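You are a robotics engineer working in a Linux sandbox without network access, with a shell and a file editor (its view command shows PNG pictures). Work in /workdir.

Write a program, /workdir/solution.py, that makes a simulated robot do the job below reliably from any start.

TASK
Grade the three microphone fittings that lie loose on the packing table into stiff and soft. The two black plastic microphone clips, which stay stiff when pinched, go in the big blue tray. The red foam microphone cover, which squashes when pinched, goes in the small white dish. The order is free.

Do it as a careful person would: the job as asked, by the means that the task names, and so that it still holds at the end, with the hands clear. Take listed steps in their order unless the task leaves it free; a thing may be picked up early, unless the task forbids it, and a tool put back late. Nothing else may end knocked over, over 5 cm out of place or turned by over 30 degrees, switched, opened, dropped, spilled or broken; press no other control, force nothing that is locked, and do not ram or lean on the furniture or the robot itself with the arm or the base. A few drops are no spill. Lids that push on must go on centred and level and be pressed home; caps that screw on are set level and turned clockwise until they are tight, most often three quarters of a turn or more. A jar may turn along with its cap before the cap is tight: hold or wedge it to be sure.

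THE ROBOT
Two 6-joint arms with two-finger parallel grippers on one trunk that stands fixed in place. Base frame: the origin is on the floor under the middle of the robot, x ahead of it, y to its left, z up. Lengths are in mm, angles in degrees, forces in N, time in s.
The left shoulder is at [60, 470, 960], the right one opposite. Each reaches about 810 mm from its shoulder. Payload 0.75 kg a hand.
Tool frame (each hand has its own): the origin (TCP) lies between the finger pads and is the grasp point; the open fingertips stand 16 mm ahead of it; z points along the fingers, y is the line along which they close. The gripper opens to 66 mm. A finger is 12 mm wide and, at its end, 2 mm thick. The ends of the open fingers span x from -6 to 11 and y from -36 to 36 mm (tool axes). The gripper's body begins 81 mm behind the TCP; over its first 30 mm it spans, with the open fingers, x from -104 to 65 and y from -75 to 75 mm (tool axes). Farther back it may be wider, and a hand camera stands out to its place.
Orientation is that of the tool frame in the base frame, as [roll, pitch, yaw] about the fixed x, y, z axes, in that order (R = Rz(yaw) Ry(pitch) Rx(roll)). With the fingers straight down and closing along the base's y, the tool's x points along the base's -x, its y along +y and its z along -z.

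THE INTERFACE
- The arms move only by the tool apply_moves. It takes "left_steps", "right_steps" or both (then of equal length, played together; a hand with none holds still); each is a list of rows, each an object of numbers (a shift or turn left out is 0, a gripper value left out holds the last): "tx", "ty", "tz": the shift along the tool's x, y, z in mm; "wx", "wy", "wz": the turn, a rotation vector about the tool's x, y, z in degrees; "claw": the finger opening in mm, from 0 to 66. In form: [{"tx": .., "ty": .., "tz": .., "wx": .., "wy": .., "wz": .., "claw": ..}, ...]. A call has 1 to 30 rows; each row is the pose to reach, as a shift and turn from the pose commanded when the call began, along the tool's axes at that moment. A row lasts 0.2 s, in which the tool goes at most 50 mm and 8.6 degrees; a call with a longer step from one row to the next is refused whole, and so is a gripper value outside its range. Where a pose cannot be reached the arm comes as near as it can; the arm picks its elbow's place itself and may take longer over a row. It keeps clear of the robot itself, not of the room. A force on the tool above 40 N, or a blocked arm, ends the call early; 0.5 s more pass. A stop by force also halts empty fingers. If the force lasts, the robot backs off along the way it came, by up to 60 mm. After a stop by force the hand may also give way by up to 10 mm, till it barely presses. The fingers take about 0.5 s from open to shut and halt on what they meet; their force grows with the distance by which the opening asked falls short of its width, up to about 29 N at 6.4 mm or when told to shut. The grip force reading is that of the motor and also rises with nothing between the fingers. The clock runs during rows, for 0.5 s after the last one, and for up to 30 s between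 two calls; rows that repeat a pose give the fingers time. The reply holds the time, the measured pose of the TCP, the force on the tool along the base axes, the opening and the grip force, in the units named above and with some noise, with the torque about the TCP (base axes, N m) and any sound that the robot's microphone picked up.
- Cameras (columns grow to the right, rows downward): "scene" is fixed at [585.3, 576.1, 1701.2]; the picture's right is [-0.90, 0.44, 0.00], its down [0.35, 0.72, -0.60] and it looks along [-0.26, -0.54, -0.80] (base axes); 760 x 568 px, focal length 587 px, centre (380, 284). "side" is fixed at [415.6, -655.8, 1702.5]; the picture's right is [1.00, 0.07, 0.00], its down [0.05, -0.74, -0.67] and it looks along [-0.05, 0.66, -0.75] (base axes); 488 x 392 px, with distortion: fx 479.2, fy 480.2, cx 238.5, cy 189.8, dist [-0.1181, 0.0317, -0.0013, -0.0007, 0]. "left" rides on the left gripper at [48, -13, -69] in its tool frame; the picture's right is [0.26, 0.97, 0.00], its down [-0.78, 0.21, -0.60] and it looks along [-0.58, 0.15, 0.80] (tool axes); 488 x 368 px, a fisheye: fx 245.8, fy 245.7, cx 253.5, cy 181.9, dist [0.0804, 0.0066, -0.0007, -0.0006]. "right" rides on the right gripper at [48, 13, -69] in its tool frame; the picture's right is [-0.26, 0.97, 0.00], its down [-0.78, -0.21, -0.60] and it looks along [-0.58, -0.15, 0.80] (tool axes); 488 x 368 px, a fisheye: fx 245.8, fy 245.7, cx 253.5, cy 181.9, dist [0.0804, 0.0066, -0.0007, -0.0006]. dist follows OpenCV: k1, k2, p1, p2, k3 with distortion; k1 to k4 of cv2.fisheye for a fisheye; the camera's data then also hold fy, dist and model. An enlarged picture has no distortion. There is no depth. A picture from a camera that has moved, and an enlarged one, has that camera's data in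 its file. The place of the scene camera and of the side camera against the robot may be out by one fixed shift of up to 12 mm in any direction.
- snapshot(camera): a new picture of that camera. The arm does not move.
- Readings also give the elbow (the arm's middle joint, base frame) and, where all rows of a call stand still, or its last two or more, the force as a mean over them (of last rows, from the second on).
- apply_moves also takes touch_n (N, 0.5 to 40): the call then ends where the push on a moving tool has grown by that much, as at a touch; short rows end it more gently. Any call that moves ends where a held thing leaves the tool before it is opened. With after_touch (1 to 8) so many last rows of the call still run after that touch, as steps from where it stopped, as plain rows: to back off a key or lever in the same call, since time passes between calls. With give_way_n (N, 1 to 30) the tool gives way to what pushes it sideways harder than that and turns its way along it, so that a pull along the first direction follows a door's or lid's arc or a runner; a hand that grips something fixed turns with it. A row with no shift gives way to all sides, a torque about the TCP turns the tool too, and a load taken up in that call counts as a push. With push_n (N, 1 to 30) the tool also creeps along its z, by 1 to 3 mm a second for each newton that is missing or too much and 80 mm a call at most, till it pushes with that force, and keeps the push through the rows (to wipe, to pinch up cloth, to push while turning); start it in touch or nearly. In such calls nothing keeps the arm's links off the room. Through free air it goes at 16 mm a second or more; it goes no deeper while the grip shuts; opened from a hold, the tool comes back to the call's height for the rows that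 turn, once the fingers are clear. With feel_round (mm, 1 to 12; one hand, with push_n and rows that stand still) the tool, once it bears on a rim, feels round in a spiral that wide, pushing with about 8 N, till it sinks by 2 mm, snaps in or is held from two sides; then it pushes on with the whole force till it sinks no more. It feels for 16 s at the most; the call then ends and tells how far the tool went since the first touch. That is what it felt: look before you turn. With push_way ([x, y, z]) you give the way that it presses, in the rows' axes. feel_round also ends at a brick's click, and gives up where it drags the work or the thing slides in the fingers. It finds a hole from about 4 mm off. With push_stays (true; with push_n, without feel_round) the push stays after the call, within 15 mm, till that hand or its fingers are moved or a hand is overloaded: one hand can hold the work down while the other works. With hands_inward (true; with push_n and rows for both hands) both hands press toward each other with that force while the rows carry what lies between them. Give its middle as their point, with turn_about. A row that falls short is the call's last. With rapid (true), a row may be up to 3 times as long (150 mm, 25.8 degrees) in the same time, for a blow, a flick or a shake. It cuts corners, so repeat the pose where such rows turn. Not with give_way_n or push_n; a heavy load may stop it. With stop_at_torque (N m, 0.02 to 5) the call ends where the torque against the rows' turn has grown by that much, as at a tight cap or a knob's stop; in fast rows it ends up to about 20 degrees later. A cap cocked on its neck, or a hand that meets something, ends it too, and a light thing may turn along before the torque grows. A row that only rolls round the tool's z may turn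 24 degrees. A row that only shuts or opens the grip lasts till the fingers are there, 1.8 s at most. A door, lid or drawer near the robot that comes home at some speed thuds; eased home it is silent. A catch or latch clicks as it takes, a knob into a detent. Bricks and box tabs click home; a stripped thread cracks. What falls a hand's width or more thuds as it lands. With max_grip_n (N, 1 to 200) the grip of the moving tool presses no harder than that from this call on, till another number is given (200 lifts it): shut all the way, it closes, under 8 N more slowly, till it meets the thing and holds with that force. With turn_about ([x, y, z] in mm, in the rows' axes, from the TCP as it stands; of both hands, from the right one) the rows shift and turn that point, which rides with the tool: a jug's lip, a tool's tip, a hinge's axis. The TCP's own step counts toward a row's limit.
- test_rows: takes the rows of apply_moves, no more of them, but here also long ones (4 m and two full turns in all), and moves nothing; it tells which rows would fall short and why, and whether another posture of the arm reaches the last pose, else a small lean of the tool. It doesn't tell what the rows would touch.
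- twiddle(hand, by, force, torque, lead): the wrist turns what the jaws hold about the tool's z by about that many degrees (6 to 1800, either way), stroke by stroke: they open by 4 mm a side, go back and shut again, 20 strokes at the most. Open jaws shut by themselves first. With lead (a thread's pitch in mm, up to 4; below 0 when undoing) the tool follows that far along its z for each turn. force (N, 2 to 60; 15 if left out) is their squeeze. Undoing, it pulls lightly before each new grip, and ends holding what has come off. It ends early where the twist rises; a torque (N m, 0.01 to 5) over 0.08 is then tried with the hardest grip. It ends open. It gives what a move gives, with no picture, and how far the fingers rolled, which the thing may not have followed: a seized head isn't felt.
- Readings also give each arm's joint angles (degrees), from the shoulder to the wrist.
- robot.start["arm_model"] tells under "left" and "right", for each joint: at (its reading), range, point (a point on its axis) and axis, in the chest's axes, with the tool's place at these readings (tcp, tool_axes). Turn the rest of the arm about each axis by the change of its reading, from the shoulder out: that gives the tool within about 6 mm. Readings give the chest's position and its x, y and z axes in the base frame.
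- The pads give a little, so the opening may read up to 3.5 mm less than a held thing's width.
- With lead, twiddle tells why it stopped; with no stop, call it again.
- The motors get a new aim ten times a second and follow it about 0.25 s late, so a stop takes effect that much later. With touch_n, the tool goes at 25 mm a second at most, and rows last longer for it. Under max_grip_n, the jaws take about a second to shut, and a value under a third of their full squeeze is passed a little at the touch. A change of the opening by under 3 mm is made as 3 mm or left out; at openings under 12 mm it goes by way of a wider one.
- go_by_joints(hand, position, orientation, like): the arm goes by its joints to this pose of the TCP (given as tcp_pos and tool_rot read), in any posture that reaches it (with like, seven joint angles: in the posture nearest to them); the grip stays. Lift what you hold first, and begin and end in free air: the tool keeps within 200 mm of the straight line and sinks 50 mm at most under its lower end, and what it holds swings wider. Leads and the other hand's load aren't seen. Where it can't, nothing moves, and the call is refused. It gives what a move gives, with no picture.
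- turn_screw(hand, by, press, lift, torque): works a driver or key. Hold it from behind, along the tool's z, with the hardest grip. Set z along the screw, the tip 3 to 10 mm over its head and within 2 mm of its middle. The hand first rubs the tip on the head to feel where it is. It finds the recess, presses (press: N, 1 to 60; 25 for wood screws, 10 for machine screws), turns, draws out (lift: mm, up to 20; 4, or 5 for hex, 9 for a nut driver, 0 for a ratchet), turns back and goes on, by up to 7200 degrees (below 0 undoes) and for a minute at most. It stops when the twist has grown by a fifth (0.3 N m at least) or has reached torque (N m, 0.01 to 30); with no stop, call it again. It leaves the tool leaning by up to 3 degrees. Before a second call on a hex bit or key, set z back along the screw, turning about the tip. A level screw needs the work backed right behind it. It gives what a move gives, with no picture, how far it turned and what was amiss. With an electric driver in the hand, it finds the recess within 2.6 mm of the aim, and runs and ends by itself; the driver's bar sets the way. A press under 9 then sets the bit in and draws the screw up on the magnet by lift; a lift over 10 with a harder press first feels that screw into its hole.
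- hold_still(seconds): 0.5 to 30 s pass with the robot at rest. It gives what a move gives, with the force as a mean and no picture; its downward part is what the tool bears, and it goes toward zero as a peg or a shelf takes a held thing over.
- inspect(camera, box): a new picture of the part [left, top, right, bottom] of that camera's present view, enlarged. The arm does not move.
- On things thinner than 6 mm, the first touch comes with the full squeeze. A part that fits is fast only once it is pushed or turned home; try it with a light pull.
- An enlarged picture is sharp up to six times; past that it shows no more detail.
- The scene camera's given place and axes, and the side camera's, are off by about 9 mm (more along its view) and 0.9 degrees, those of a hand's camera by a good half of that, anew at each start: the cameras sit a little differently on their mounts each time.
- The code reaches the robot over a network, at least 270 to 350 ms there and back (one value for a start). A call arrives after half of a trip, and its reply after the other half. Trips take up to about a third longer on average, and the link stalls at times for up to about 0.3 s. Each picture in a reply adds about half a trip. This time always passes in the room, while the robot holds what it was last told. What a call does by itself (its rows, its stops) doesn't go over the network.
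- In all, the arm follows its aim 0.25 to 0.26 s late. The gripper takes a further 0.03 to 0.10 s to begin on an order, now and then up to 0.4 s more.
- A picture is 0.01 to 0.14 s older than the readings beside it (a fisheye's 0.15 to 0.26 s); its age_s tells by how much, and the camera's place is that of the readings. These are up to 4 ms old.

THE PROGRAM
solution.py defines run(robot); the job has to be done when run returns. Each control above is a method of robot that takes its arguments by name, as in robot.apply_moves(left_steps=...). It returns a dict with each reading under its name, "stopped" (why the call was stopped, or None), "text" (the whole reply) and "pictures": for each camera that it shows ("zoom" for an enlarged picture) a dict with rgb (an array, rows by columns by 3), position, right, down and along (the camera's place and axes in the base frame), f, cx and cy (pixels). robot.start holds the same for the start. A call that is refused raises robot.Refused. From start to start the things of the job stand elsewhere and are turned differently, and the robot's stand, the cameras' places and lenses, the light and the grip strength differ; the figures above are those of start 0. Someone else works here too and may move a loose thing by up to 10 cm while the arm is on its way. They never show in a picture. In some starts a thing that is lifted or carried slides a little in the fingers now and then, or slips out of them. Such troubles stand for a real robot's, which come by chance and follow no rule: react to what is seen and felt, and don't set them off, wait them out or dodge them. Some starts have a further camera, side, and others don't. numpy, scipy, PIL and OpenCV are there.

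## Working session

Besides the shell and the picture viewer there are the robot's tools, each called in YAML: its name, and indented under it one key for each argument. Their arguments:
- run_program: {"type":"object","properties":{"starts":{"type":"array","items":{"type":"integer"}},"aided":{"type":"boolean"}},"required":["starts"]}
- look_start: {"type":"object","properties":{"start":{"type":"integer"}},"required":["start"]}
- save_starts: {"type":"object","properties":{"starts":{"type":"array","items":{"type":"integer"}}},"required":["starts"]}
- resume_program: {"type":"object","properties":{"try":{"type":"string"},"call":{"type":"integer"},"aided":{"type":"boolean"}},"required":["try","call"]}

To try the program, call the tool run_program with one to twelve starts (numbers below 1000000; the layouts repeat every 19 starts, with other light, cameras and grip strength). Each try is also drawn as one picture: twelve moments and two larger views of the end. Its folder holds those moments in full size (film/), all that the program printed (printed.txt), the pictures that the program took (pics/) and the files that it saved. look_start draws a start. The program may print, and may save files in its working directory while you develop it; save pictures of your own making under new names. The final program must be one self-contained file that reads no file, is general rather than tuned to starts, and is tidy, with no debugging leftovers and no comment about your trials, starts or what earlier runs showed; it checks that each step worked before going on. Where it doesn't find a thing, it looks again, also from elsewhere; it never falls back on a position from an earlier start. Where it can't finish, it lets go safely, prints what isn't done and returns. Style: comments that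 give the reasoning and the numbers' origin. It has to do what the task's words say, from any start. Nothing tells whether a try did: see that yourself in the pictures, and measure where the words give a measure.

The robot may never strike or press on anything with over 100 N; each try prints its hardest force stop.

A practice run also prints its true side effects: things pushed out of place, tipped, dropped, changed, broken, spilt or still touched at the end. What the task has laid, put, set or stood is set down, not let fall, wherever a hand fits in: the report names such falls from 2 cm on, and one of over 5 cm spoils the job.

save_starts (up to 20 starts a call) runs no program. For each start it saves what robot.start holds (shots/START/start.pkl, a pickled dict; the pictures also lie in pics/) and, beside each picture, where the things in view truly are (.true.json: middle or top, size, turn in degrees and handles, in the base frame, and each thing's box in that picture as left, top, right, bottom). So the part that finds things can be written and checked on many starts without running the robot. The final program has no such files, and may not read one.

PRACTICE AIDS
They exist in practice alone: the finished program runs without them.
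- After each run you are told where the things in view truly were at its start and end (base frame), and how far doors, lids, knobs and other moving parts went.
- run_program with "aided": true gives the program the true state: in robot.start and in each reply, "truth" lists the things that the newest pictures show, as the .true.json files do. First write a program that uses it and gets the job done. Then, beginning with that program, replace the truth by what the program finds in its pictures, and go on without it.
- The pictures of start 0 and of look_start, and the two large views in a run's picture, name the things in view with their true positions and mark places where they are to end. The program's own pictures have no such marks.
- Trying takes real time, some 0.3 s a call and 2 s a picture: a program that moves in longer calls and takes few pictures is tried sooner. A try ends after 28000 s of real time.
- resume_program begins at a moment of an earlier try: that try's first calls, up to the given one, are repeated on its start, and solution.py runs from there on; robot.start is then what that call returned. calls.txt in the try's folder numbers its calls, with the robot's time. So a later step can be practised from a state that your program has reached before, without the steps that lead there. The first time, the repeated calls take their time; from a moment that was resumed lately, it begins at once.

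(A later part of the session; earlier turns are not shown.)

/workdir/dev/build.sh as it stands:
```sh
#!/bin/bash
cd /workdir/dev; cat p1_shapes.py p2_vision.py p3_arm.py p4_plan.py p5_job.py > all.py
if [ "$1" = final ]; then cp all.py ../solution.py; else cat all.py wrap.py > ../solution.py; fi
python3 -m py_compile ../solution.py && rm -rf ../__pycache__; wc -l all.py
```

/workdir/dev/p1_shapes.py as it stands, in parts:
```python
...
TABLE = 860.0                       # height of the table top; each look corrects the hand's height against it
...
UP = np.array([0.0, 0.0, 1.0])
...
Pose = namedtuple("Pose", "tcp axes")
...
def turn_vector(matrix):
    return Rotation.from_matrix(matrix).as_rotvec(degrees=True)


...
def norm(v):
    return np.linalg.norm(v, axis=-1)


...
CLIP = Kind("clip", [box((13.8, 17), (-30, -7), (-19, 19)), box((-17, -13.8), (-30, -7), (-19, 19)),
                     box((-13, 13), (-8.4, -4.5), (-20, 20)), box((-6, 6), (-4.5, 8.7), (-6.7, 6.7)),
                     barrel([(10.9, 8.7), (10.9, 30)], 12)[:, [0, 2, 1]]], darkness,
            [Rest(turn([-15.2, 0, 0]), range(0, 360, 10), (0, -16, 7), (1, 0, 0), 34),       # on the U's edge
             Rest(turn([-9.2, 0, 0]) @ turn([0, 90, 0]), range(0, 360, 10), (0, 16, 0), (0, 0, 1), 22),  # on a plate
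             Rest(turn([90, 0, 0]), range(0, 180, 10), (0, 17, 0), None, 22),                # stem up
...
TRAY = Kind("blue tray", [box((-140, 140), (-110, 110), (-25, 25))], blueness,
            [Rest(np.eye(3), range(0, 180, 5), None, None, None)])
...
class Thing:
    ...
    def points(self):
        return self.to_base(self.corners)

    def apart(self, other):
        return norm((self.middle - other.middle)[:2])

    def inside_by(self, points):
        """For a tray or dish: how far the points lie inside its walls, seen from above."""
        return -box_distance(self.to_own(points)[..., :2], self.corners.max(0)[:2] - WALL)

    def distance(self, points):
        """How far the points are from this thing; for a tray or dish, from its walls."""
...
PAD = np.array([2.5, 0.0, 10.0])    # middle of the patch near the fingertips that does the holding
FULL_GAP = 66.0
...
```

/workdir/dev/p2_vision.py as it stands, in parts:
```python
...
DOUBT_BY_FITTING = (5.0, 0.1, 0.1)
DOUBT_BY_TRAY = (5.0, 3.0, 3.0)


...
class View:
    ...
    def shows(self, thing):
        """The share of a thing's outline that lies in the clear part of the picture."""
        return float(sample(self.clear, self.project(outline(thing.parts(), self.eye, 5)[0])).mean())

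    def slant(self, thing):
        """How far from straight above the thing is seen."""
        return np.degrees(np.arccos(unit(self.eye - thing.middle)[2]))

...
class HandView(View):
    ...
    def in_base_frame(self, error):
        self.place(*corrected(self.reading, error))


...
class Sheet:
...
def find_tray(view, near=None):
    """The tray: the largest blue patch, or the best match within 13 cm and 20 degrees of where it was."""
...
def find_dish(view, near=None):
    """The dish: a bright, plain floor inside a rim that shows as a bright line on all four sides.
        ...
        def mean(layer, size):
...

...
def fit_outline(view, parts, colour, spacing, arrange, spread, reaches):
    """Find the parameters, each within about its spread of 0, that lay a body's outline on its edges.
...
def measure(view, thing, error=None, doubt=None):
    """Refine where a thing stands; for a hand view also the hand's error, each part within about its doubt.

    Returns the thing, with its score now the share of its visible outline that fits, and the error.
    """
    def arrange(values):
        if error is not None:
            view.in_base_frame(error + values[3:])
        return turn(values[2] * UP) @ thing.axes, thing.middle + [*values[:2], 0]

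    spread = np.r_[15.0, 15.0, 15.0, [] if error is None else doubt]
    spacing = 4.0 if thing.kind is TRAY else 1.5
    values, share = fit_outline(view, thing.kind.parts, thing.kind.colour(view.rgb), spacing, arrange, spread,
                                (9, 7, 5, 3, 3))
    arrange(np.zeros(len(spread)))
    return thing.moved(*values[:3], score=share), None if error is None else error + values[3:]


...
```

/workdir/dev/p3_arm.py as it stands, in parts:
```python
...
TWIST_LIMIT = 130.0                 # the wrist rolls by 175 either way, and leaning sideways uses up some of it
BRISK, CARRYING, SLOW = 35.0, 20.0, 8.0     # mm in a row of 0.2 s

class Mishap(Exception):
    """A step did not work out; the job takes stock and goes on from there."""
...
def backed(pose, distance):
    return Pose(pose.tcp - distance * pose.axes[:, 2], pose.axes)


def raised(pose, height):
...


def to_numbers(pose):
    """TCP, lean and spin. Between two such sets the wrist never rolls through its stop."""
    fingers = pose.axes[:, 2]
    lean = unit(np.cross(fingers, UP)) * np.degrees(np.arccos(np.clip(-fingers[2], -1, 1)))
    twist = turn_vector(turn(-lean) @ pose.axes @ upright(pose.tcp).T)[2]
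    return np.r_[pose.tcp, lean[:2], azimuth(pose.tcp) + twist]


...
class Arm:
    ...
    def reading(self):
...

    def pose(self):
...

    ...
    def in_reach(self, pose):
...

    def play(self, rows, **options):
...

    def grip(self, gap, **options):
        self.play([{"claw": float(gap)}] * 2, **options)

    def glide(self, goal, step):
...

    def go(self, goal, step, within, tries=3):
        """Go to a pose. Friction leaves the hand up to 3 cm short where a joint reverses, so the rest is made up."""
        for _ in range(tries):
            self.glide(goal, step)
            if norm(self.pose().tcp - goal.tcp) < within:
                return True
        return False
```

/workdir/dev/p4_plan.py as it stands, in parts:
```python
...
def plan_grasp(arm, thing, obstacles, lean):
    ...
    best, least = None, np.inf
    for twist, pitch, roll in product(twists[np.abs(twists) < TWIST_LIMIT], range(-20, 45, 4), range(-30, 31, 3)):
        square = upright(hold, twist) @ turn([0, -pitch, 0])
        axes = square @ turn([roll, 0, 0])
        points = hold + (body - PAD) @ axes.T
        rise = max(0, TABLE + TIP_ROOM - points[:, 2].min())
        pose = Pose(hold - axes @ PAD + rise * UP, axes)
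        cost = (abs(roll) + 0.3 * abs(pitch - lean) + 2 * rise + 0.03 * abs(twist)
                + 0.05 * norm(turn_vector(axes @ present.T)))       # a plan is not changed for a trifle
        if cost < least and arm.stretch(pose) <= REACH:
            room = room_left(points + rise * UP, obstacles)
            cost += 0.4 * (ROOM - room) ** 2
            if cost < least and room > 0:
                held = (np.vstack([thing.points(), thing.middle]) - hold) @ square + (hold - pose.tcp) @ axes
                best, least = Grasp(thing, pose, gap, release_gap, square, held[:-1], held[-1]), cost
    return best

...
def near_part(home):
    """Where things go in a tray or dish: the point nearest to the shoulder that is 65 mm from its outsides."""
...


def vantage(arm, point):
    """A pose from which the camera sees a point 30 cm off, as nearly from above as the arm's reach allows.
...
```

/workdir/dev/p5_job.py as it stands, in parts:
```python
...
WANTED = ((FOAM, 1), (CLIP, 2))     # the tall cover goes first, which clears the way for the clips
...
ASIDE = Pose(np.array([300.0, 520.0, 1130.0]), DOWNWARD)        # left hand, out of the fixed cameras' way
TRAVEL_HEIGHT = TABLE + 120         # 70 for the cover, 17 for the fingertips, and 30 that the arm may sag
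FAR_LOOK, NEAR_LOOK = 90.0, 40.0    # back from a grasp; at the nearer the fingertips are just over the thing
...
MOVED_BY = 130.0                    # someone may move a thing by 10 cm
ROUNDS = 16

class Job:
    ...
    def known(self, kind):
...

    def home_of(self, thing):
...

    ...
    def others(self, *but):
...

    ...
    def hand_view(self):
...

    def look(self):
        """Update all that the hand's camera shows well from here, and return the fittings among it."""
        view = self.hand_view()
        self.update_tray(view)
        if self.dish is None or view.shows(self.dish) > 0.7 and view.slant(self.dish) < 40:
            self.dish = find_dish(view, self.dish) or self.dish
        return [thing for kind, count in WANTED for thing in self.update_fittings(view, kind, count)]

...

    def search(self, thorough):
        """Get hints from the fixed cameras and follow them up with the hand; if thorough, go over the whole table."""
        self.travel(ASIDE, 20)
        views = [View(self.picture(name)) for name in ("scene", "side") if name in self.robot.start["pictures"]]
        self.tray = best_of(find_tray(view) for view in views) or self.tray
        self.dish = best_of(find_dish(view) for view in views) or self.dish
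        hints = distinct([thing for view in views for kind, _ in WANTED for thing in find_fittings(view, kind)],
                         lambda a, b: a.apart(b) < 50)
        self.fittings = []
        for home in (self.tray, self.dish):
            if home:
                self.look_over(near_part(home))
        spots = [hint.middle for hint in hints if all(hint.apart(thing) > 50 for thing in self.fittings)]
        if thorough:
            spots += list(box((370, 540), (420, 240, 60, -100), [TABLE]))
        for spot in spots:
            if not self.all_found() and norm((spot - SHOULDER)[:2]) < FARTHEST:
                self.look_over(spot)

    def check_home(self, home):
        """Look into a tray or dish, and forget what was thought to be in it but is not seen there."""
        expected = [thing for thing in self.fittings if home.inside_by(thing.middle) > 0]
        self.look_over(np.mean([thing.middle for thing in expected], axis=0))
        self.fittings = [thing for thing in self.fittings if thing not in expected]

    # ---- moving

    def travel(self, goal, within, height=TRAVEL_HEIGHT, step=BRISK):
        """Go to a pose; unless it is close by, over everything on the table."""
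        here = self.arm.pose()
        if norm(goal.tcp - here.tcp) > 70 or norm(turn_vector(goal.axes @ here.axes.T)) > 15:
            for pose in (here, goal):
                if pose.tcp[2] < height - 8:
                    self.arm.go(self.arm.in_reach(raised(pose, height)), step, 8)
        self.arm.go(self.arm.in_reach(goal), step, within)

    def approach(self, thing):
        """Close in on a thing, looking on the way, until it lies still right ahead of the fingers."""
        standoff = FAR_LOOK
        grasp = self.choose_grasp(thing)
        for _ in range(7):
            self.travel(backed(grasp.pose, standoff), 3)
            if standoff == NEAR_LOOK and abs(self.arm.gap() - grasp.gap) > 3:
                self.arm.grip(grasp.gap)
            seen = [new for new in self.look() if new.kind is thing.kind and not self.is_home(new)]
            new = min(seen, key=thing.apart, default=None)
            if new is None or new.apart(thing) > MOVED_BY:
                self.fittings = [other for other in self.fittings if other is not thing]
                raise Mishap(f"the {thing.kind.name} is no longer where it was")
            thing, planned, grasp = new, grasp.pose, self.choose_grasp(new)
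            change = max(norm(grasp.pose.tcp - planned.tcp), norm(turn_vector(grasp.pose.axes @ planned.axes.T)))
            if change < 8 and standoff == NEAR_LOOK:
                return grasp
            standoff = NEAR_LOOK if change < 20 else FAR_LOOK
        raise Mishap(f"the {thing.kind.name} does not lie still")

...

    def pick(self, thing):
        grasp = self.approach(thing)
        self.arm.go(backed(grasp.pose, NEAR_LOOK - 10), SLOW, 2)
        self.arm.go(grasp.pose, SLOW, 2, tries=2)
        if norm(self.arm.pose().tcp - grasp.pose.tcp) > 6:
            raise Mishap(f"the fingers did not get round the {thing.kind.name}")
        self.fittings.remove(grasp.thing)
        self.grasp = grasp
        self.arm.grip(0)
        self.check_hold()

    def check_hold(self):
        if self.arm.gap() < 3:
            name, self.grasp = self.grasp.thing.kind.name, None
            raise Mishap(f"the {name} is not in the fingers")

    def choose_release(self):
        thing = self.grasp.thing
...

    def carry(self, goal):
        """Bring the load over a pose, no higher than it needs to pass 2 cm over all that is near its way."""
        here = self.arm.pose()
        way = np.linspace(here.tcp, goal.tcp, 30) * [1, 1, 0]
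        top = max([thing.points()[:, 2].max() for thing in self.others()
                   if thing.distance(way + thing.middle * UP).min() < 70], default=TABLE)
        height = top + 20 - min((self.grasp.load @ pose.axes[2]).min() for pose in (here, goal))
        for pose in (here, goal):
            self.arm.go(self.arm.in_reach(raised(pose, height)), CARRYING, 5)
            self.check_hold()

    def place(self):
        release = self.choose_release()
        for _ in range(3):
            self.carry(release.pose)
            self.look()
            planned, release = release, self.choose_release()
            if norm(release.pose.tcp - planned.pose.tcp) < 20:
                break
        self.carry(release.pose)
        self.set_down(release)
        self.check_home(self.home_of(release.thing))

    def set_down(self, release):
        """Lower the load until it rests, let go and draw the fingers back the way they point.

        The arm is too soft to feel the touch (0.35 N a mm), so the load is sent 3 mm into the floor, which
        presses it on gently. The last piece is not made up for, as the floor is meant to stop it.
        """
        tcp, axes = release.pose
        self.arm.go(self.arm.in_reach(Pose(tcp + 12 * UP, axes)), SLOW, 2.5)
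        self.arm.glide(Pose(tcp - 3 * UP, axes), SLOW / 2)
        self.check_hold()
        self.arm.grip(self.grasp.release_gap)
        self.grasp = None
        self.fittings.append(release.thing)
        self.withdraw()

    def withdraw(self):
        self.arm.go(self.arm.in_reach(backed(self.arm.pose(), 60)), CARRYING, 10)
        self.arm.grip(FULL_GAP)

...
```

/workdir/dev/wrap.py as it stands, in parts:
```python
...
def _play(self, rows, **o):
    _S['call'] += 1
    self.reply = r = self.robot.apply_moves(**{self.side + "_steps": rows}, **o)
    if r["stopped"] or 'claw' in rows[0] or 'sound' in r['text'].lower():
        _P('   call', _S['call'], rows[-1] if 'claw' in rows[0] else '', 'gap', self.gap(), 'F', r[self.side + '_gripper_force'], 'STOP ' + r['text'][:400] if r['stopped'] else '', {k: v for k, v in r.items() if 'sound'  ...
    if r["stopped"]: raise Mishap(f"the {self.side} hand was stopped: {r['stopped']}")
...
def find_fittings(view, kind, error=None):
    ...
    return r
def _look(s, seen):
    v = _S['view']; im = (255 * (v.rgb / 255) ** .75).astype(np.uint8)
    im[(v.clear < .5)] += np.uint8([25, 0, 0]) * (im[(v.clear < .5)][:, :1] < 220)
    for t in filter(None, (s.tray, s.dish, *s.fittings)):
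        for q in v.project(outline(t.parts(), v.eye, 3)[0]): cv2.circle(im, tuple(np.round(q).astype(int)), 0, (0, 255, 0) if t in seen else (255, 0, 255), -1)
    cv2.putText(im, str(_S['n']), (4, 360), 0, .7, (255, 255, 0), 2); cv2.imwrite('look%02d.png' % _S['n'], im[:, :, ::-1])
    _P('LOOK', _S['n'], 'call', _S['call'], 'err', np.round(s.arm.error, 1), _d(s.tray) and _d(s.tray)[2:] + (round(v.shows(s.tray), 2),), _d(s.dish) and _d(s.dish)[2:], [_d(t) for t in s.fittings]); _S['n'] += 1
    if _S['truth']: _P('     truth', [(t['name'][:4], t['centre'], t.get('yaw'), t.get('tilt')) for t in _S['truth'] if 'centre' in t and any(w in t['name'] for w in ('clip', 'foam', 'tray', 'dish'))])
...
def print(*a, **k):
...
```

View /tmp/a.png

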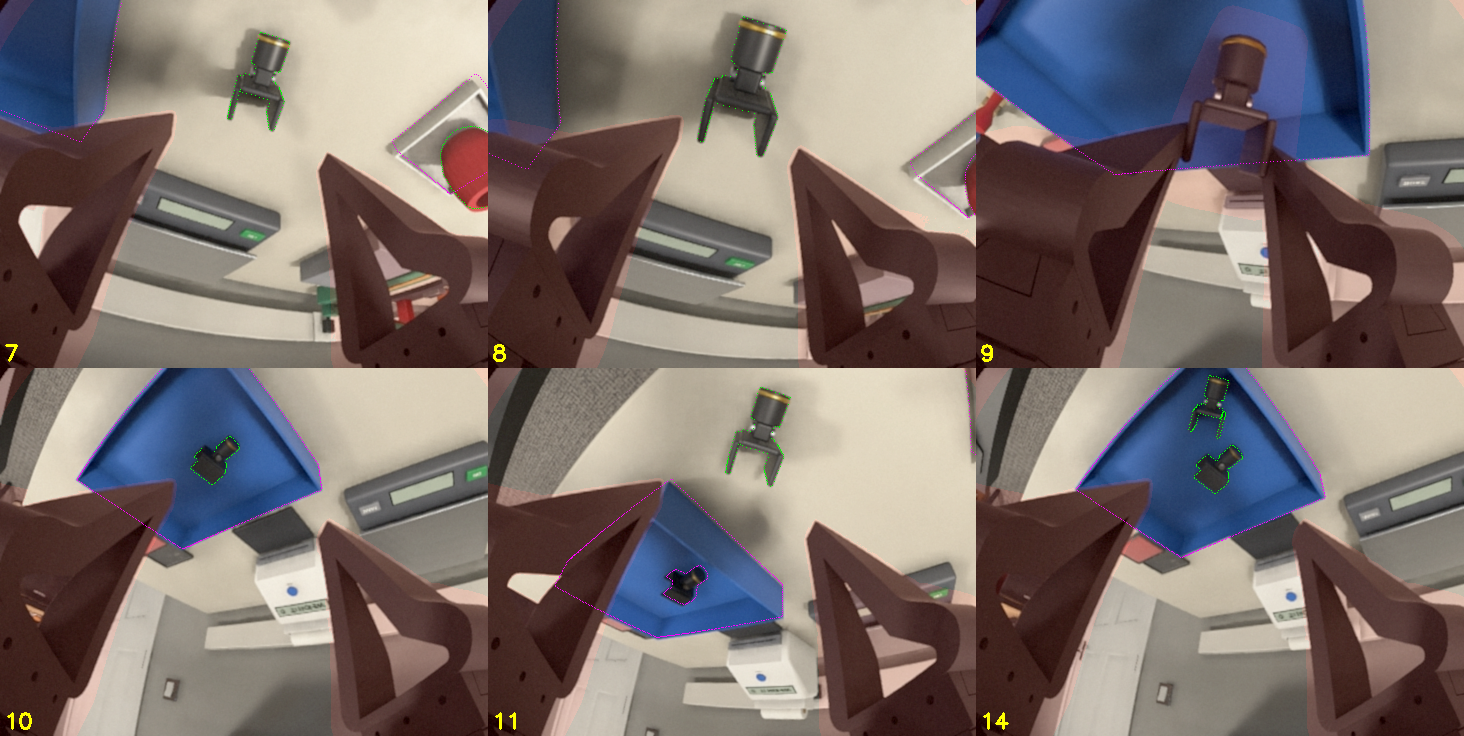

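```bash
cd /workdir/dev; python3 - <<'E'
s=open('p2_vision.py').read()
s=s.replace("DOUBT_BY_TRAY = (5.0, 3.0, 3.0)\n","DOUBT_BY_TRAY = (5.0, 2.0, 2.0)\n")
s=s.replace('''    spacing = 4.0 if thing.kind is TRAY else 1.5
    values, share = fit_outline(view, thing.kind.parts, thing.kind.colour(view.rgb), spacing, arrange, spread,
                                (9, 7, 5, 3, 3))
''','''    spacing, reaches = (4.0, (24, 16, 10, 6, 4, 3)) if thing.kind is TRAY else (1.5, (9, 7, 5, 3, 3))
    values, share = fit_outline(view, thing.kind.parts, thing.kind.colour(view.rgb), spacing, arrange, spread, reaches)
''')
open('p2_vision.py','w').write(s)

s=open('p3_arm.py').read()
s=s.replace("def go(self, goal, step, within, tries=3):","def go(self, goal, step, within, tries=6):")
s=s.replace('''    def grip(self, gap, **options):
        self.play([{"claw": float(gap)}] * 2, **options)
''','''    def open(self, gap):
        self.play([{"claw": float(gap)}] * 2, max_grip_n=FULL_SQUEEZE)

    def shut(self, force):
        self.play([{"claw": 0.0}] * 2, max_grip_n=force)
''')
s=s.replace('''BRISK, CARRYING''','''FULL_SQUEEZE = 200                  # lifts the limit on the grip, which then gives its 29 N
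BRISK, CARRYING''')
open('p3_arm.py','w').write(s)

s=open('p5_job.py').read()
a=s.index("    def look(self):");b=s.index("    def search(self, thorough):")
s=s[:a]+'''    def look(self, expected=()):
        """Update all that the hand's camera shows well from here, and return the fittings among it.

        Fittings that are expected here are forgotten unless they are seen again.
        """
        view = self.hand_view()
        self.update_tray(view)
        # From the side, the foot of the dish's wall passes for its rim.
        if self.dish is None or view.shows(self.dish) > 0.4 and view.slant(self.dish) < 22:
            self.dish = find_dish(view, self.dish) or self.dish
        self.fittings = [thing for thing in self.fittings if thing not in expected]
        return [thing for kind, count in WANTED for thing in self.update_fittings(view, kind, count, expected)]

    def update_tray(self, view):
        """The hand's error changes with the arm's posture, so the tray is measured anew only from close by."""
        if self.tray and (view.shows(self.tray) < 0.15 or self.tray.inside_by(view.reading.tcp) < -130):
            return
        for guess in filter(None, (self.tray, find_tray(view, self.tray))):
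            tray, error = measure(view, guess, self.arm.error, DOUBT_BY_TRAY)
            if tray.score > 0.85 and view.shows(tray) > 0.15:
                self.tray, self.arm.error = tray, error
                view.in_base_frame(error)
                return

    def update_fittings(self, view, kind, count, expected):
        def credible(thing):        # in plain view a fitting scores over 0.62; less will do where one is expected
            return (thing.score > 0.62 and view.shows(thing) > 0.7 and view.slant(thing) < 55
                    or any(old.kind is kind and old.apart(thing) < 25 for old in expected))

        before = self.known(kind)
        seen = list(filter(credible, find_fittings(view, kind, self.arm.error)))[:count]
        for thing in seen:
            old = min(before, key=thing.apart, default=None)
            if old and (thing.apart(old) < 35 or len(self.known(kind)) == count):
                before.remove(old)
                self.fittings.remove(old)
            self.fittings.append(thing)
        nearest = min(seen, key=lambda thing: norm(thing.middle - view.eye), default=None)
        if nearest and norm(nearest.middle - view.eye) < 220:       # near enough for its size to tell the height
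            self.arm.error = measure(view, nearest, self.arm.error, DOUBT_BY_FITTING)[1]
            view.in_base_frame(self.arm.error)
        return seen

    def look_over(self, point, expected=()):
        self.travel(vantage(self.arm, point), 25)
        self.look(expected)

'''+s[b:]
s=s.replace('''        self.look_over(np.mean([thing.middle for thing in expected], axis=0))
        self.fittings = [thing for thing in self.fittings if thing not in expected]
''','''        self.look_over(np.mean([thing.middle for thing in expected] or [near_part(home)], axis=0), expected)
''')
s=s.replace('''                if pose.tcp[2] < height - 8:
                    self.arm.go(self.arm.in_reach(raised(pose, height)), step, 8)
        self.arm.go(self.arm.in_reach(goal), step, within)''','''                if pose.tcp[2] < TRAVEL_HEIGHT - 15:
                    self.arm.go(self.arm.in_reach(raised(pose, TRAVEL_HEIGHT)), BRISK, 15)
        self.arm.go(self.arm.in_reach(goal), BRISK, within)''')
s=s.replace("def travel(self, goal, within, height=TRAVEL_HEIGHT, step=BRISK):","def travel(self, goal, within):")
s=s.replace("TRAVEL_HEIGHT = TABLE + 120  ","TRAVEL_HEIGHT = TABLE + 130  ")
s=s.replace("self.travel(backed(grasp.pose, standoff), 3)","self.travel(backed(grasp.pose, standoff), standoff / 10)")
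s=s.replace("self.arm.grip(grasp.gap)","self.arm.open(grasp.gap)")
s=s.replace("[new for new in self.look() if","[new for new in self.look([thing]) if")
s=s.replace('''                self.fittings = [other for other in self.fittings if other is not thing]
''','')
a=s.index("    def pick(self, thing):");b=s.index("    def check_hold(self):")
s=s[:a]+'''    def pick(self, thing):
        """Take a thing. The pinch also grades it: a clip keeps its width, the cover loses over a third of it."""
        grasp = self.approach(thing)
        name, width = thing.kind.name, grasp.thing.rest.width
        self.arm.go(grasp.pose, SLOW, 2.5, tries=3)
        if norm(self.arm.pose().tcp - grasp.pose.tcp) > 6:
            raise Mishap(f"the fingers did not get round the {name}")
        self.arm.shut(FULL_SQUEEZE if thing.kind is CLIP else FOAM_GRIP)
        gap = self.arm.gap()
        if not (abs(gap - width) < 8 if thing.kind is CLIP else EMPTY < gap < width * 2 / 3):
            self.arm.open(grasp.gap)
            raise Mishap(f"the pinch on the {name} ended at {gap:.0f} mm")
        print(f"The {name}, {width} mm wide, pinches to {gap:.0f} mm: {'stiff' if thing.kind is CLIP else 'soft'}.")
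        self.fittings.remove(grasp.thing)
        self.grasp = grasp

'''+s[b:]
s=s.replace("self.arm.gap() < 3","self.arm.gap() < EMPTY")
s=s.replace("ROUNDS = 16","FOAM_GRIP, LOOSE_GRIP = 8.0, 3.0\nEMPTY = 2.5\nROUNDS = 16")
a=s.index("    def carry(self, goal):");b=s.index("    def withdraw(self):")
s=s[:a]+'''    def carry(self, goal):
        """Bring the load over a pose, just high enough to clear all near its way even if it swivels in the pads."""
        here = self.arm.pose()
        way = np.linspace(here.tcp, goal.tcp, 30) * [1, 1, 0]
        top = max([thing.points()[:, 2].max() for thing in self.others()
                   if thing.distance(way + thing.middle * UP).min() < 70], default=TABLE)
        height = top + 10 + PAD[2] + norm((self.grasp.load - PAD)[:, ::2]).max()
        if here.tcp[2] < height - 8:
            self.arm.go(self.arm.in_reach(raised(here, height)), CARRYING, 8)
            self.check_hold()
        self.arm.go(self.arm.in_reach(raised(goal, height)), CARRYING, 8)
        self.check_hold()

    def place(self):
        """Carry the load to its home, look whether that is still where it was, set the load down and look again."""
        release = self.choose_release()
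        for _ in range(3):
            self.carry(release.pose)
            self.look()
            planned, release = release, self.choose_release()
            if difference(release.pose, planned.pose) < 20:
                break
        if difference(release.pose, planned.pose) > 5:
            self.carry(release.pose)
        self.set_down(release)
        self.check_home(self.home_of(release.thing))

    def set_down(self, release):
        """Lower the load until it rests, let go and draw the fingers back the way they point.

        The force reading is too rough to tell the touch, but the arm is soft (0.35 N a mm): the load is sent
        4 mm into the floor, which presses it on gently.
        """
        tcp, axes = release.pose
        pressed = Pose(tcp - 4 * UP, axes)
        self.arm.go(self.arm.in_reach(Pose(tcp + 30 * UP, axes)), CARRYING, 8, tries=3)
        if not self.arm.go(pressed, SLOW, 8, tries=1):
            # It has slid or swivelled and touches early. In a loose grip the floor rights it.
            self.arm.shut(LOOSE_GRIP)
            self.arm.go(pressed, SLOW, 8, tries=2)
        self.check_hold()
        if self.arm.pose().tcp[2] > tcp[2] + 15:
            self.arm.shut(FOAM_GRIP)
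            raise Mishap(f"something is in the way of the {release.thing.kind.name}")
        self.arm.open(self.grasp.release_gap)
        self.grasp = None
        self.fittings.append(release.thing)
        self.withdraw()

'''+s[b:]
s=s.replace("self.arm.grip(FULL_GAP)","self.arm.open(FULL_GAP)")
s=s.replace('''            change = max(norm(grasp.pose.tcp - planned.tcp), norm(turn_vector(grasp.pose.axes @ planned.axes.T)))
''','''            change = difference(grasp.pose, planned)
''')
s=s.replace("if norm(goal.tcp - here.tcp) > 70 or norm(turn_vector(goal.axes @ here.axes.T)) > 15:","if norm(goal.tcp - here.tcp) > 75 or angle_between(goal.axes, here.axes) > 20:")
open('p5_job.py','w').write(s)
s=open('p3_arm.py').read()
s=s.replace('''def to_numbers(pose):''','''def angle_between(axes, other):
    return norm(turn_vector(axes @ other.T))


def difference(pose, other):
    """Millimetres or degrees, whichever is more: a degree moves the gripper's near parts by about a millimetre."""
    return max(norm(pose.tcp - other.tcp), angle_between(pose.axes, other.axes))


def to_numbers(pose):''')
open('p3_arm.py','w').write(s)
s=open('p4_plan.py').read()
s=s.replace("0.05 * norm(turn_vector(axes @ present.T)))     ","0.05 * angle_between(axes, present))     ")
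open('p4_plan.py','w').write(s)
s=open('wrap.py').read()
s=s.replace("def _look(s, seen):","def _look(s, seen, *a):")
s=s.replace("rows[-1] if 'claw' in rows[0] else '',","(rows[-1], o) if 'claw' in rows[0] else '',")
open('wrap.py','w').write(s)
E
./build.sh
```

```text
1068 all.py
```

run_program:
  starts: [0,1,4,9,11,16]
  aided: true

```text
start 0: the program ran to its end; ended at 153 s after 82 calls; force stops 0; side effects: none; picture: runs/008_start0/film.png
truly, at the start (base frame, mm): microphone clip middle [358.0, 135.0, 878.0], turned 39.0 degrees; outgoing mail tray top [470.0, -110.0, 863.0], turned 90.0 degrees; microphone clip middle [468.0, 144.0, 878.0], turned 103.0 degrees; foam windscreen middle [420.0, 220.0, 895.0]; pick dish top [420.0, 360.0, 863.0], turned 90.0 degrees; pick dish middle [420.0, 360.0, 867.0], turned 90.0 degrees; rubber stamp middle [415.0, -430.0, 896.0], turned -90.0 degrees; rubber stamp middle [415.0, -330.0, 896.0], turned -90.0 degrees; postal scale power key middle [657.0, 240.0, 893.0], slid to -0.0 (shut 0.0, open 3.0); ink pad middle [585.0, -360.0, 868.0], turned -90.0 degrees; postal scale tare key middle [657.0, 80.0, 893.0], slid to -0.0 (shut 0.0, open 3.0); outgoing mail tray middle [470.0, -110.0, 885.0], turned 90.0 degrees
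truly, at the end (base frame, mm): microphone clip middle [405.0, -23.0, 881.0], turned 31.0 degrees; outgoing mail tray top [469.0, -108.0, 863.0], turned 91.0 degrees; microphone clip middle [479.0, -14.0, 881.0], turned 52.0 degrees; foam windscreen middle [418.0, 371.0, 898.0]; pick dish top [420.0, 360.0, 863.0], turned 90.0 degrees; rubber stamp middle [415.0, -430.0, 896.0], turned -90.0 degrees; rubber stamp middle [415.0, -330.0, 896.0], turned -90.0 degrees; print transfer middle [385.0, 700.0, 860.0], its own corners [[335.0, 765.0, 860.0], [335.0, 635.0, 860.0], [435.0, 635.0, 860.0], [435.0, 765.0, 860.0]], 100% lying open; pick dish middle [420.0, 360.0, 867.0], turned 90.0 degrees; sealer timer knob middle [556.0, 628.0, 885.0], turned to 0.0 degrees (shut 0.0, open 270.0); ink pad middle [585.0, -360.0, 868.0], turned -90.0 degrees; sealer arm middle [714.0, 610.0, 992.0], turned to -0.0 degrees (shut 0.0, open 22.0)
truly, parts that move: postal scale power key slides from 0 (shut) to 3 (open) mm: -0 at the start, -0 to -0 on the way, -0 at the end; postal scale tare key slides from 0 (shut) to 3 (open) mm: -0 at the start, -0 to -0 on the way, -0 at the end; sealer timer knob turns from 0 (shut) to 270 (open) degrees: 0 at the start, 0 to 0 on the way, 0 at the end; sealer arm turns from 0 (shut) to 22 (open) degrees: -0 at the start, -0 to -0 on the way, -0 at the end; postage print key slides from 0 (shut) to 3 (open) mm: -0 at the start, -0 to -0 on the way, -0 at the end; scale pan slides from 0 (shut) to 10 (open) mm: 0.6 at the start, 0.6 to 0.6 on the way, 0.6 at the end
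The foam cover, 60 mm wide, pinches to 8 mm: soft.
The clip, 34 mm wide, pinches to 33 mm: stiff.
The clip, 34 mm wide, pinches to 33 mm: stiff.
Done.

start 1: the program ran to its end; ended at 175 s after 99 calls; force stops 0; side effects: none; picture: runs/008_start1/film.png
truly, at the start (base frame, mm): microphone clip middle [435.0, 179.0, 878.0], turned -120.0 degrees; outgoing mail tray top [470.0, -60.0, 863.0], turned 90.0 degrees; microphone clip middle [568.0, 240.0, 878.0], turned -107.0 degrees; foam windscreen middle [420.0, 270.0, 895.0]; pick dish top [420.0, 410.0, 863.0], turned 90.0 degrees; pick dish middle [420.0, 410.0, 867.0], turned 90.0 degrees; rubber stamp middle [415.0, -380.0, 896.0], turned -90.0 degrees; rubber stamp middle [415.0, -280.0, 896.0], turned -90.0 degrees; postal scale power key middle [657.0, 290.0, 893.0], slid to -0.0 (shut 0.0, open 3.0); ink pad middle [585.0, -310.0, 868.0], turned -90.0 degrees
truly, at the end (base frame, mm): microphone clip middle [425.0, 11.0, 881.0], turned -144.0 degrees; outgoing mail tray top [470.0, -60.0, 863.0], turned 90.0 degrees; microphone clip middle [480.0, 29.0, 881.0], turned -160.0 degrees; foam windscreen middle [418.0, 416.0, 898.0]; pick dish top [420.0, 410.0, 863.0], turned 90.0 degrees; rubber stamp middle [415.0, -380.0, 896.0], turned -90.0 degrees; pick dish middle [420.0, 410.0, 867.0], turned 90.0 degrees; rubber stamp middle [415.0, -280.0, 896.0], turned -90.0 degrees; print transfer middle [385.0, 750.0, 860.0], its own corners [[335.0, 815.0, 860.0], [335.0, 685.0, 860.0], [435.0, 685.0, 860.0], [435.0, 815.0, 860.0]], 100% lying open; sealer timer knob middle [556.0, 678.0, 885.0], turned to 0.0 degrees (shut 0.0, open 270.0); ink pad middle [585.0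, -310.0, 868.0], turned -90.0 degrees
truly, parts that move: postal scale power key slides from 0 (shut) to 3 (open) mm: -0 at the start, -0 to -0 on the way, -0 at the end; sealer timer knob turns from 0 (shut) to 270 (open) degrees: 0 at the start, 0 to 0 on the way, 0 at the end; postal scale tare key slides from 0 (shut) to 3 (open) mm: -0 at the start, -0 to -0 on the way, -0 at the end; postage print key slides from 0 (shut) to 3 (open) mm: -0 at the start, -0 to -0 on the way, -0 at the end; sealer arm turns from 0 (shut) to 22 (open) degrees: -0 at the start, -0 to -0 on the way, -0 at the end; scale pan slides from 0 (shut) to 10 (open) mm: 0.6 at the start, 0.6 to 0.6 on the way, 0.6 at the end
Trying again, as the fingers did not get round the foam cover.
The foam cover, 60 mm wide, pinches to 6 mm: soft.
The clip, 34 mm wide, pinches to 33 mm: stiff.
The clip, 34 mm wide, pinches to 33 mm: stiff.
Done.

start 4: the program ran to its end; ended at 163 s after 84 calls; force stops 0; side effects: none; picture: runs/008_start4/film.png
truly, at the start (base frame, mm): microphone clip middle [381.0, 61.0, 878.0], turned -96.0 degrees; outgoing mail tray top [470.0, -160.0, 863.0], turned 90.0 degrees; microphone clip middle [590.0, 138.0, 878.0], turned 169.0 degrees; foam windscreen middle [420.0, 170.0, 895.0]; pick dish top [420.0, 310.0, 863.0], turned 90.0 degrees; outgoing mail tray middle [470.0, -160.0, 885.0], turned 90.0 degrees; pick dish middle [420.0, 310.0, 867.0], turned 90.0 degrees; rubber stamp middle [415.0, -380.0, 896.0], turned -90.0 degrees; postal scale tare key middle [657.0, 30.0, 893.0], slid to -0.0 (shut 0.0, open 3.0); postal scale power key middle [657.0, 190.0, 893.0], slid to -0.0 (shut 0.0, open 3.0)
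truly, at the end (base frame, mm): microphone clip middle [424.0, -81.0, 881.0], turned -145.0 degrees; outgoing mail tray top [467.0, -151.0, 863.0], turned 92.0 degrees; microphone clip middle [489.0, -80.0, 881.0], turned -162.0 degrees; foam windscreen middle [420.0, 293.0, 898.0]; pick dish top [420.0, 310.0, 863.0], turned 90.0 degrees; rubber stamp middle [415.0, -480.0, 896.0], turned -90.0 degrees; rubber stamp middle [415.0, -380.0, 896.0], turned -90.0 degrees; print transfer middle [385.0, 650.0, 860.0], its own corners [[335.0, 715.0, 860.0], [335.0, 585.0, 860.0], [435.0, 585.0, 860.0], [435.0, 715.0, 860.0]], 100% lying open; sealer timer knob middle [556.0, 578.0, 885.0], turned to 0.0 degrees (shut 0.0, open 270.0); pick dish middle [420.0, 310.0, 867.0], turned 90.0 degrees; ink pad middle [585.0, -410.0, 868.0], turned -90.0 degrees; outgoing mail tray middle [467.0, -151.0, 885.0], turned 92.0 degrees; sealer arm middle [714.0, 560.0, 992.0], turned to -0.0 degrees (shut 0.0, open 22.0)
truly, parts that move: postal scale tare key slides from 0 (shut) to 3 (open) mm: -0 at the start, -0 to -0 on the way, -0 at the end; postal scale power key slides from 0 (shut) to 3 (open) mm: -0 at the start, -0 to -0 on the way, -0 at the end; sealer timer knob turns from 0 (shut) to 270 (open) degrees: 0 at the start, 0 to 0 on the way, 0 at the end; sealer arm turns from 0 (shut) to 22 (open) degrees: -0 at the start, -0 to -0 on the way, -0 at the end; postage print key slides from 0 (shut) to 3 (open) mm: -0 at the start, -0 to -0 on the way, -0 at the end; scale pan slides from 0 (shut) to 10 (open) mm: 0.6 at the start, 0.6 to 0.6 on the way, 0.6 at the end
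The foam cover, 60 mm wide, pinches to 12 mm: soft.
The clip, 34 mm wide, pinches to 34 mm: stiff.
The clip, 34 mm wide, pinches to 33 mm: stiff.
Done.

start 9: the program ran to its end; ended at 212 s after 110 calls; force stops 0; side effects: none; picture: runs/008_start9/film.png
truly, at the start (base frame, mm): microphone clip middle [315.0, -12.0, 878.0], turned -34.0 degrees; outgoing mail tray top [470.0, -160.0, 863.0], turned 90.0 degrees; microphone clip middle [567.0, 96.0, 878.0], turned -44.0 degrees; foam windscreen middle [420.0, 170.0, 895.0]; pick dish top [420.0, 310.0, 863.0], turned 90.0 degrees; pick dish middle [420.0, 310.0, 867.0], turned 90.0 degrees; outgoing mail tray middle [470.0, -160.0, 885.0], turned 90.0 degrees; postal scale power key middle [657.0, 190.0, 893.0], slid to -0.0 (shut 0.0, open 3.0); rubber stamp middle [415.0, -380.0, 896.0], turned -90.0 degrees; postal scale tare key middle [657.0, 30.0, 893.0], slid to -0.0 (shut 0.0, open 3.0)
truly, at the end (base frame, mm): microphone clip middle [453.0, -64.0, 881.0], turned 45.0 degrees; outgoing mail tray top [466.0, -152.0, 863.0], turned 91.0 degrees; microphone clip middle [438.0, -116.0, 881.0], turned -115.0 degrees; foam windscreen middle [427.0, 311.0, 898.0]; pick dish top [420.0, 310.0, 863.0], turned 90.0 degrees; rubber stamp middle [415.0, -480.0, 896.0], turned -90.0 degrees; rubber stamp middle [415.0, -380.0, 896.0], turned -90.0 degrees; print transfer middle [385.0, 650.0, 860.0], its own corners [[335.0, 715.0, 860.0], [335.0, 585.0, 860.0], [435.0, 585.0, 860.0], [435.0, 715.0, 860.0]], 100% lying open; sealer timer knob middle [556.0, 578.0, 885.0], turned to 0.0 degrees (shut 0.0, open 270.0); pick dish middle [420.0, 310.0, 867.0], turned 90.0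 degrees; ink pad middle [585.0, -410.0, 868.0], turned -90.0 degrees; outgoing mail tray middle [466.0, -152.0, 885.0], turned 91.0 degrees; sealer arm middle [714.0, 560.0, 992.0], turned to -0.0 degrees (shut 0.0, open 22.0)
truly, parts that move: postal scale power key slides from 0 (shut) to 3 (open) mm: -0 at the start, -0 to -0 on the way, -0 at the end; postal scale tare key slides from 0 (shut) to 3 (open) mm: -0 at the start, -0 to -0 on the way, -0 at the end; sealer timer knob turns from 0 (shut) to 270 (open) degrees: 0 at the start, 0 to 0 on the way, 0 at the end; sealer arm turns from 0 (shut) to 22 (open) degrees: -0 at the start, -0 to -0 on the way, -0 at the end; postage print key slides from 0 (shut) to 3 (open) mm: -0 at the start, -0 to -0 on the way, -0 at the end; scale pan slides from 0 (shut) to 10 (open) mm: 0.6 at the start, 0.6 to 0.6 on the way, 0.6 at the end
The foam cover, 60 mm wide, pinches to 6 mm: soft.
Trying again, as the clip is no longer where it was.
Trying again, as the fingers did not get round the clip.
The clip, 34 mm wide, pinches to 33 mm: stiff.
The clip, 34 mm wide, pinches to 34 mm: stiff.
Done.

start 11: the program ran to its end; ended at 180 s after 98 calls; force stops 1, the hardest at 40 N; side effects: none; picture: runs/008_start11/film.png
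truly, at the start (base frame, mm): microphone clip middle [442.0, 98.0, 878.0], turned -73.0 degrees; outgoing mail tray top [520.0, -160.0, 863.0], turned 90.0 degrees; microphone clip middle [574.0, 46.0, 878.0], turned 3.0 degrees; foam windscreen middle [470.0, 170.0, 895.0]; pick dish top [470.0, 310.0, 863.0], turned 90.0 degrees; pick dish middle [470.0, 310.0, 867.0], turned 90.0 degrees; outgoing mail tray middle [520.0, -160.0, 885.0], turned 90.0 degrees; rubber stamp middle [465.0, -380.0, 896.0], turned -90.0 degrees; postal scale power key middle [707.0, 190.0, 893.0], slid to -0.0 (shut 0.0, open 3.0)
truly, at the end (base frame, mm): microphone clip middle [466.0, -70.0, 881.0], turned -146.0 degrees; outgoing mail tray top [509.0, -134.0, 863.0], turned 93.0 degrees; microphone clip middle [512.0, -34.0, 881.0], turned 22.0 degrees; foam windscreen middle [476.0, 312.0, 898.0]; pick dish top [470.0, 310.0, 863.0], turned 90.0 degrees; rubber stamp middle [465.0, -480.0, 896.0], turned -90.0 degrees; rubber stamp middle [465.0, -380.0, 896.0], turned -90.0 degrees; print transfer middle [435.0, 650.0, 860.0], its own corners [[385.0, 715.0, 860.0], [385.0, 585.0, 860.0], [485.0, 585.0, 860.0], [485.0, 715.0, 860.0]], 100% lying open; pick dish middle [470.0, 310.0, 867.0], turned 90.0 degrees; sealer timer knob middle [606.0, 578.0, 885.0], turned to 0.0 degrees (shut 0.0, open 270.0); ink pad middle [635.0, -410.0, 868.0], turned -90.0 degrees
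truly, parts that move: postal scale power key slides from 0 (shut) to 3 (open) mm: -0 at the start, -0 to -0 on the way, -0 at the end; sealer timer knob turns from 0 (shut) to 270 (open) degrees: 0 at the start, 0 to 0 on the way, 0 at the end; postal scale tare key slides from 0 (shut) to 3 (open) mm: -0 at the start, -0 to -0 on the way, -0 at the end; postage print key slides from 0 (shut) to 3 (open) mm: -0 at the start, -0 to -0 on the way, -0 at the end; sealer arm turns from 0 (shut) to 22 (open) degrees: -0 at the start, -0 to -0 on the way, -0 at the end; scale pan slides from 0 (shut) to 10 (open) mm: 0.6 at the start, 0.6 to 0.6 on the way, 0.6 at the end
The foam cover, 60 mm wide, pinches to 11 mm: soft.
The clip, 34 mm wide, pinches to 33 mm: stiff.
Trying again, as the left hand was stopped: stopped in row 1 (left hand): the force on the tool passed its limit at 40 N (the readings are from after the stop); the commanded pose is now the measured one.
The clip, 34 mm wide, pinches to 33 mm: stiff.
Done.

start 16: the program ran to its end; ended at 205 s after 100 calls; force stops 0; side effects: windscreen is still touched; picture: runs/008_start16/film.png
truly, at the start (base frame, mm): microphone clip middle [445.0, 77.0, 878.0], turned -62.0 degrees; outgoing mail tray top [470.0, -110.0, 863.0], turned 90.0 degrees; microphone clip middle [536.0, 82.0, 878.0], turned -108.0 degrees; foam windscreen middle [420.0, 220.0, 895.0]; pick dish top [420.0, 360.0, 863.0], turned 90.0 degrees; outgoing mail tray middle [470.0, -110.0, 885.0], turned 90.0 degrees; pick dish middle [420.0, 360.0, 867.0], turned 90.0 degrees; rubber stamp middle [415.0, -330.0, 896.0], turned -90.0 degrees; postal scale tare key middle [657.0, 80.0, 893.0], slid to -0.0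 (shut 0.0, open 3.0); postal scale power key middle [657.0, 240.0, 893.0], slid to -0.0 (shut 0.0, open 3.0)
truly, at the end (base frame, mm): microphone clip middle [445.0, 77.0, 878.0], turned -62.0 degrees; outgoing mail tray top [470.0, -110.0, 863.0], turned 90.0 degrees; microphone clip middle [482.0, -26.0, 881.0], turned -171.0 degrees; foam windscreen middle [282.0, 516.0, 1113.0]; pick dish top [420.0, 360.0, 863.0], turned 90.0 degrees; rubber stamp middle [415.0, -430.0, 896.0], turned -90.0 degrees; rubber stamp middle [415.0, -330.0, 896.0], turned -90.0 degrees; pick dish middle [420.0, 360.0, 867.0], turned 90.0 degrees; print transfer middle [385.0, 700.0, 860.0], its own corners [[335.0, 765.0, 860.0], [335.0, 635.0, 860.0], [435.0, 635.0, 860.0], [435.0, 765.0, 860.0]], 100% lying open; sealer timer knob middle [556.0, 628.0, 885.0], turned to 0.0 degrees (shut 0.0, open 270.0); ink pad middle [585.0, -360.0, 868.0], turned -90.0 degrees
truly, parts that move: postal scale tare key slides from 0 (shut) to 3 (open) mm: -0 at the start, -0 to -0 on the way, -0 at the end; postal scale power key slides from 0 (shut) to 3 (open) mm: -0 at the start, -0 to -0 on the way, -0 at the end; sealer arm turns from 0 (shut) to 22 (open) degrees: -0 at the start, -0 to -0 on the way, -0 at the end; postage print key slides from 0 (shut) to 3 (open) mm: -0 at the start, -0 to -0 on the way, -0 at the end; sealer timer knob turns from 0 (shut) to 270 (open) degrees: 0 at the start, 0 to 0 on the way, 0 at the end; scale pan slides from 0 (shut) to 10 (open) mm: 0.6 at the start, 0.6 to 0.6 on the way, 0.6 at the end
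The foam cover, 60 mm wide, pinches to 8 mm: soft.
Trying again, as the clip is no longer where it was.
Trying again, as the clip is no longer where it was.
The clip, 34 mm wide, pinches to 33 mm: stiff.
The foam cover, 60 mm wide, pinches to 6 mm: soft.
Trying again, as the hand cannot reach into the white dish.
Trying again, as the hand cannot reach into the white dish.
Trying again, as the hand cannot reach into the white dish.
Trying again, as the hand cannot reach into the white dish.
Trying again, as the hand cannot reach into the white dish.
Trying again, as the hand cannot reach into the white dish.
Trying again, as the hand cannot reach into the white dish.
Trying again, as the hand cannot reach into the white dish.
Trying again, as the hand cannot reach into the white dish.
Trying again, as the hand cannot reach into the white dish.
Not done.
```

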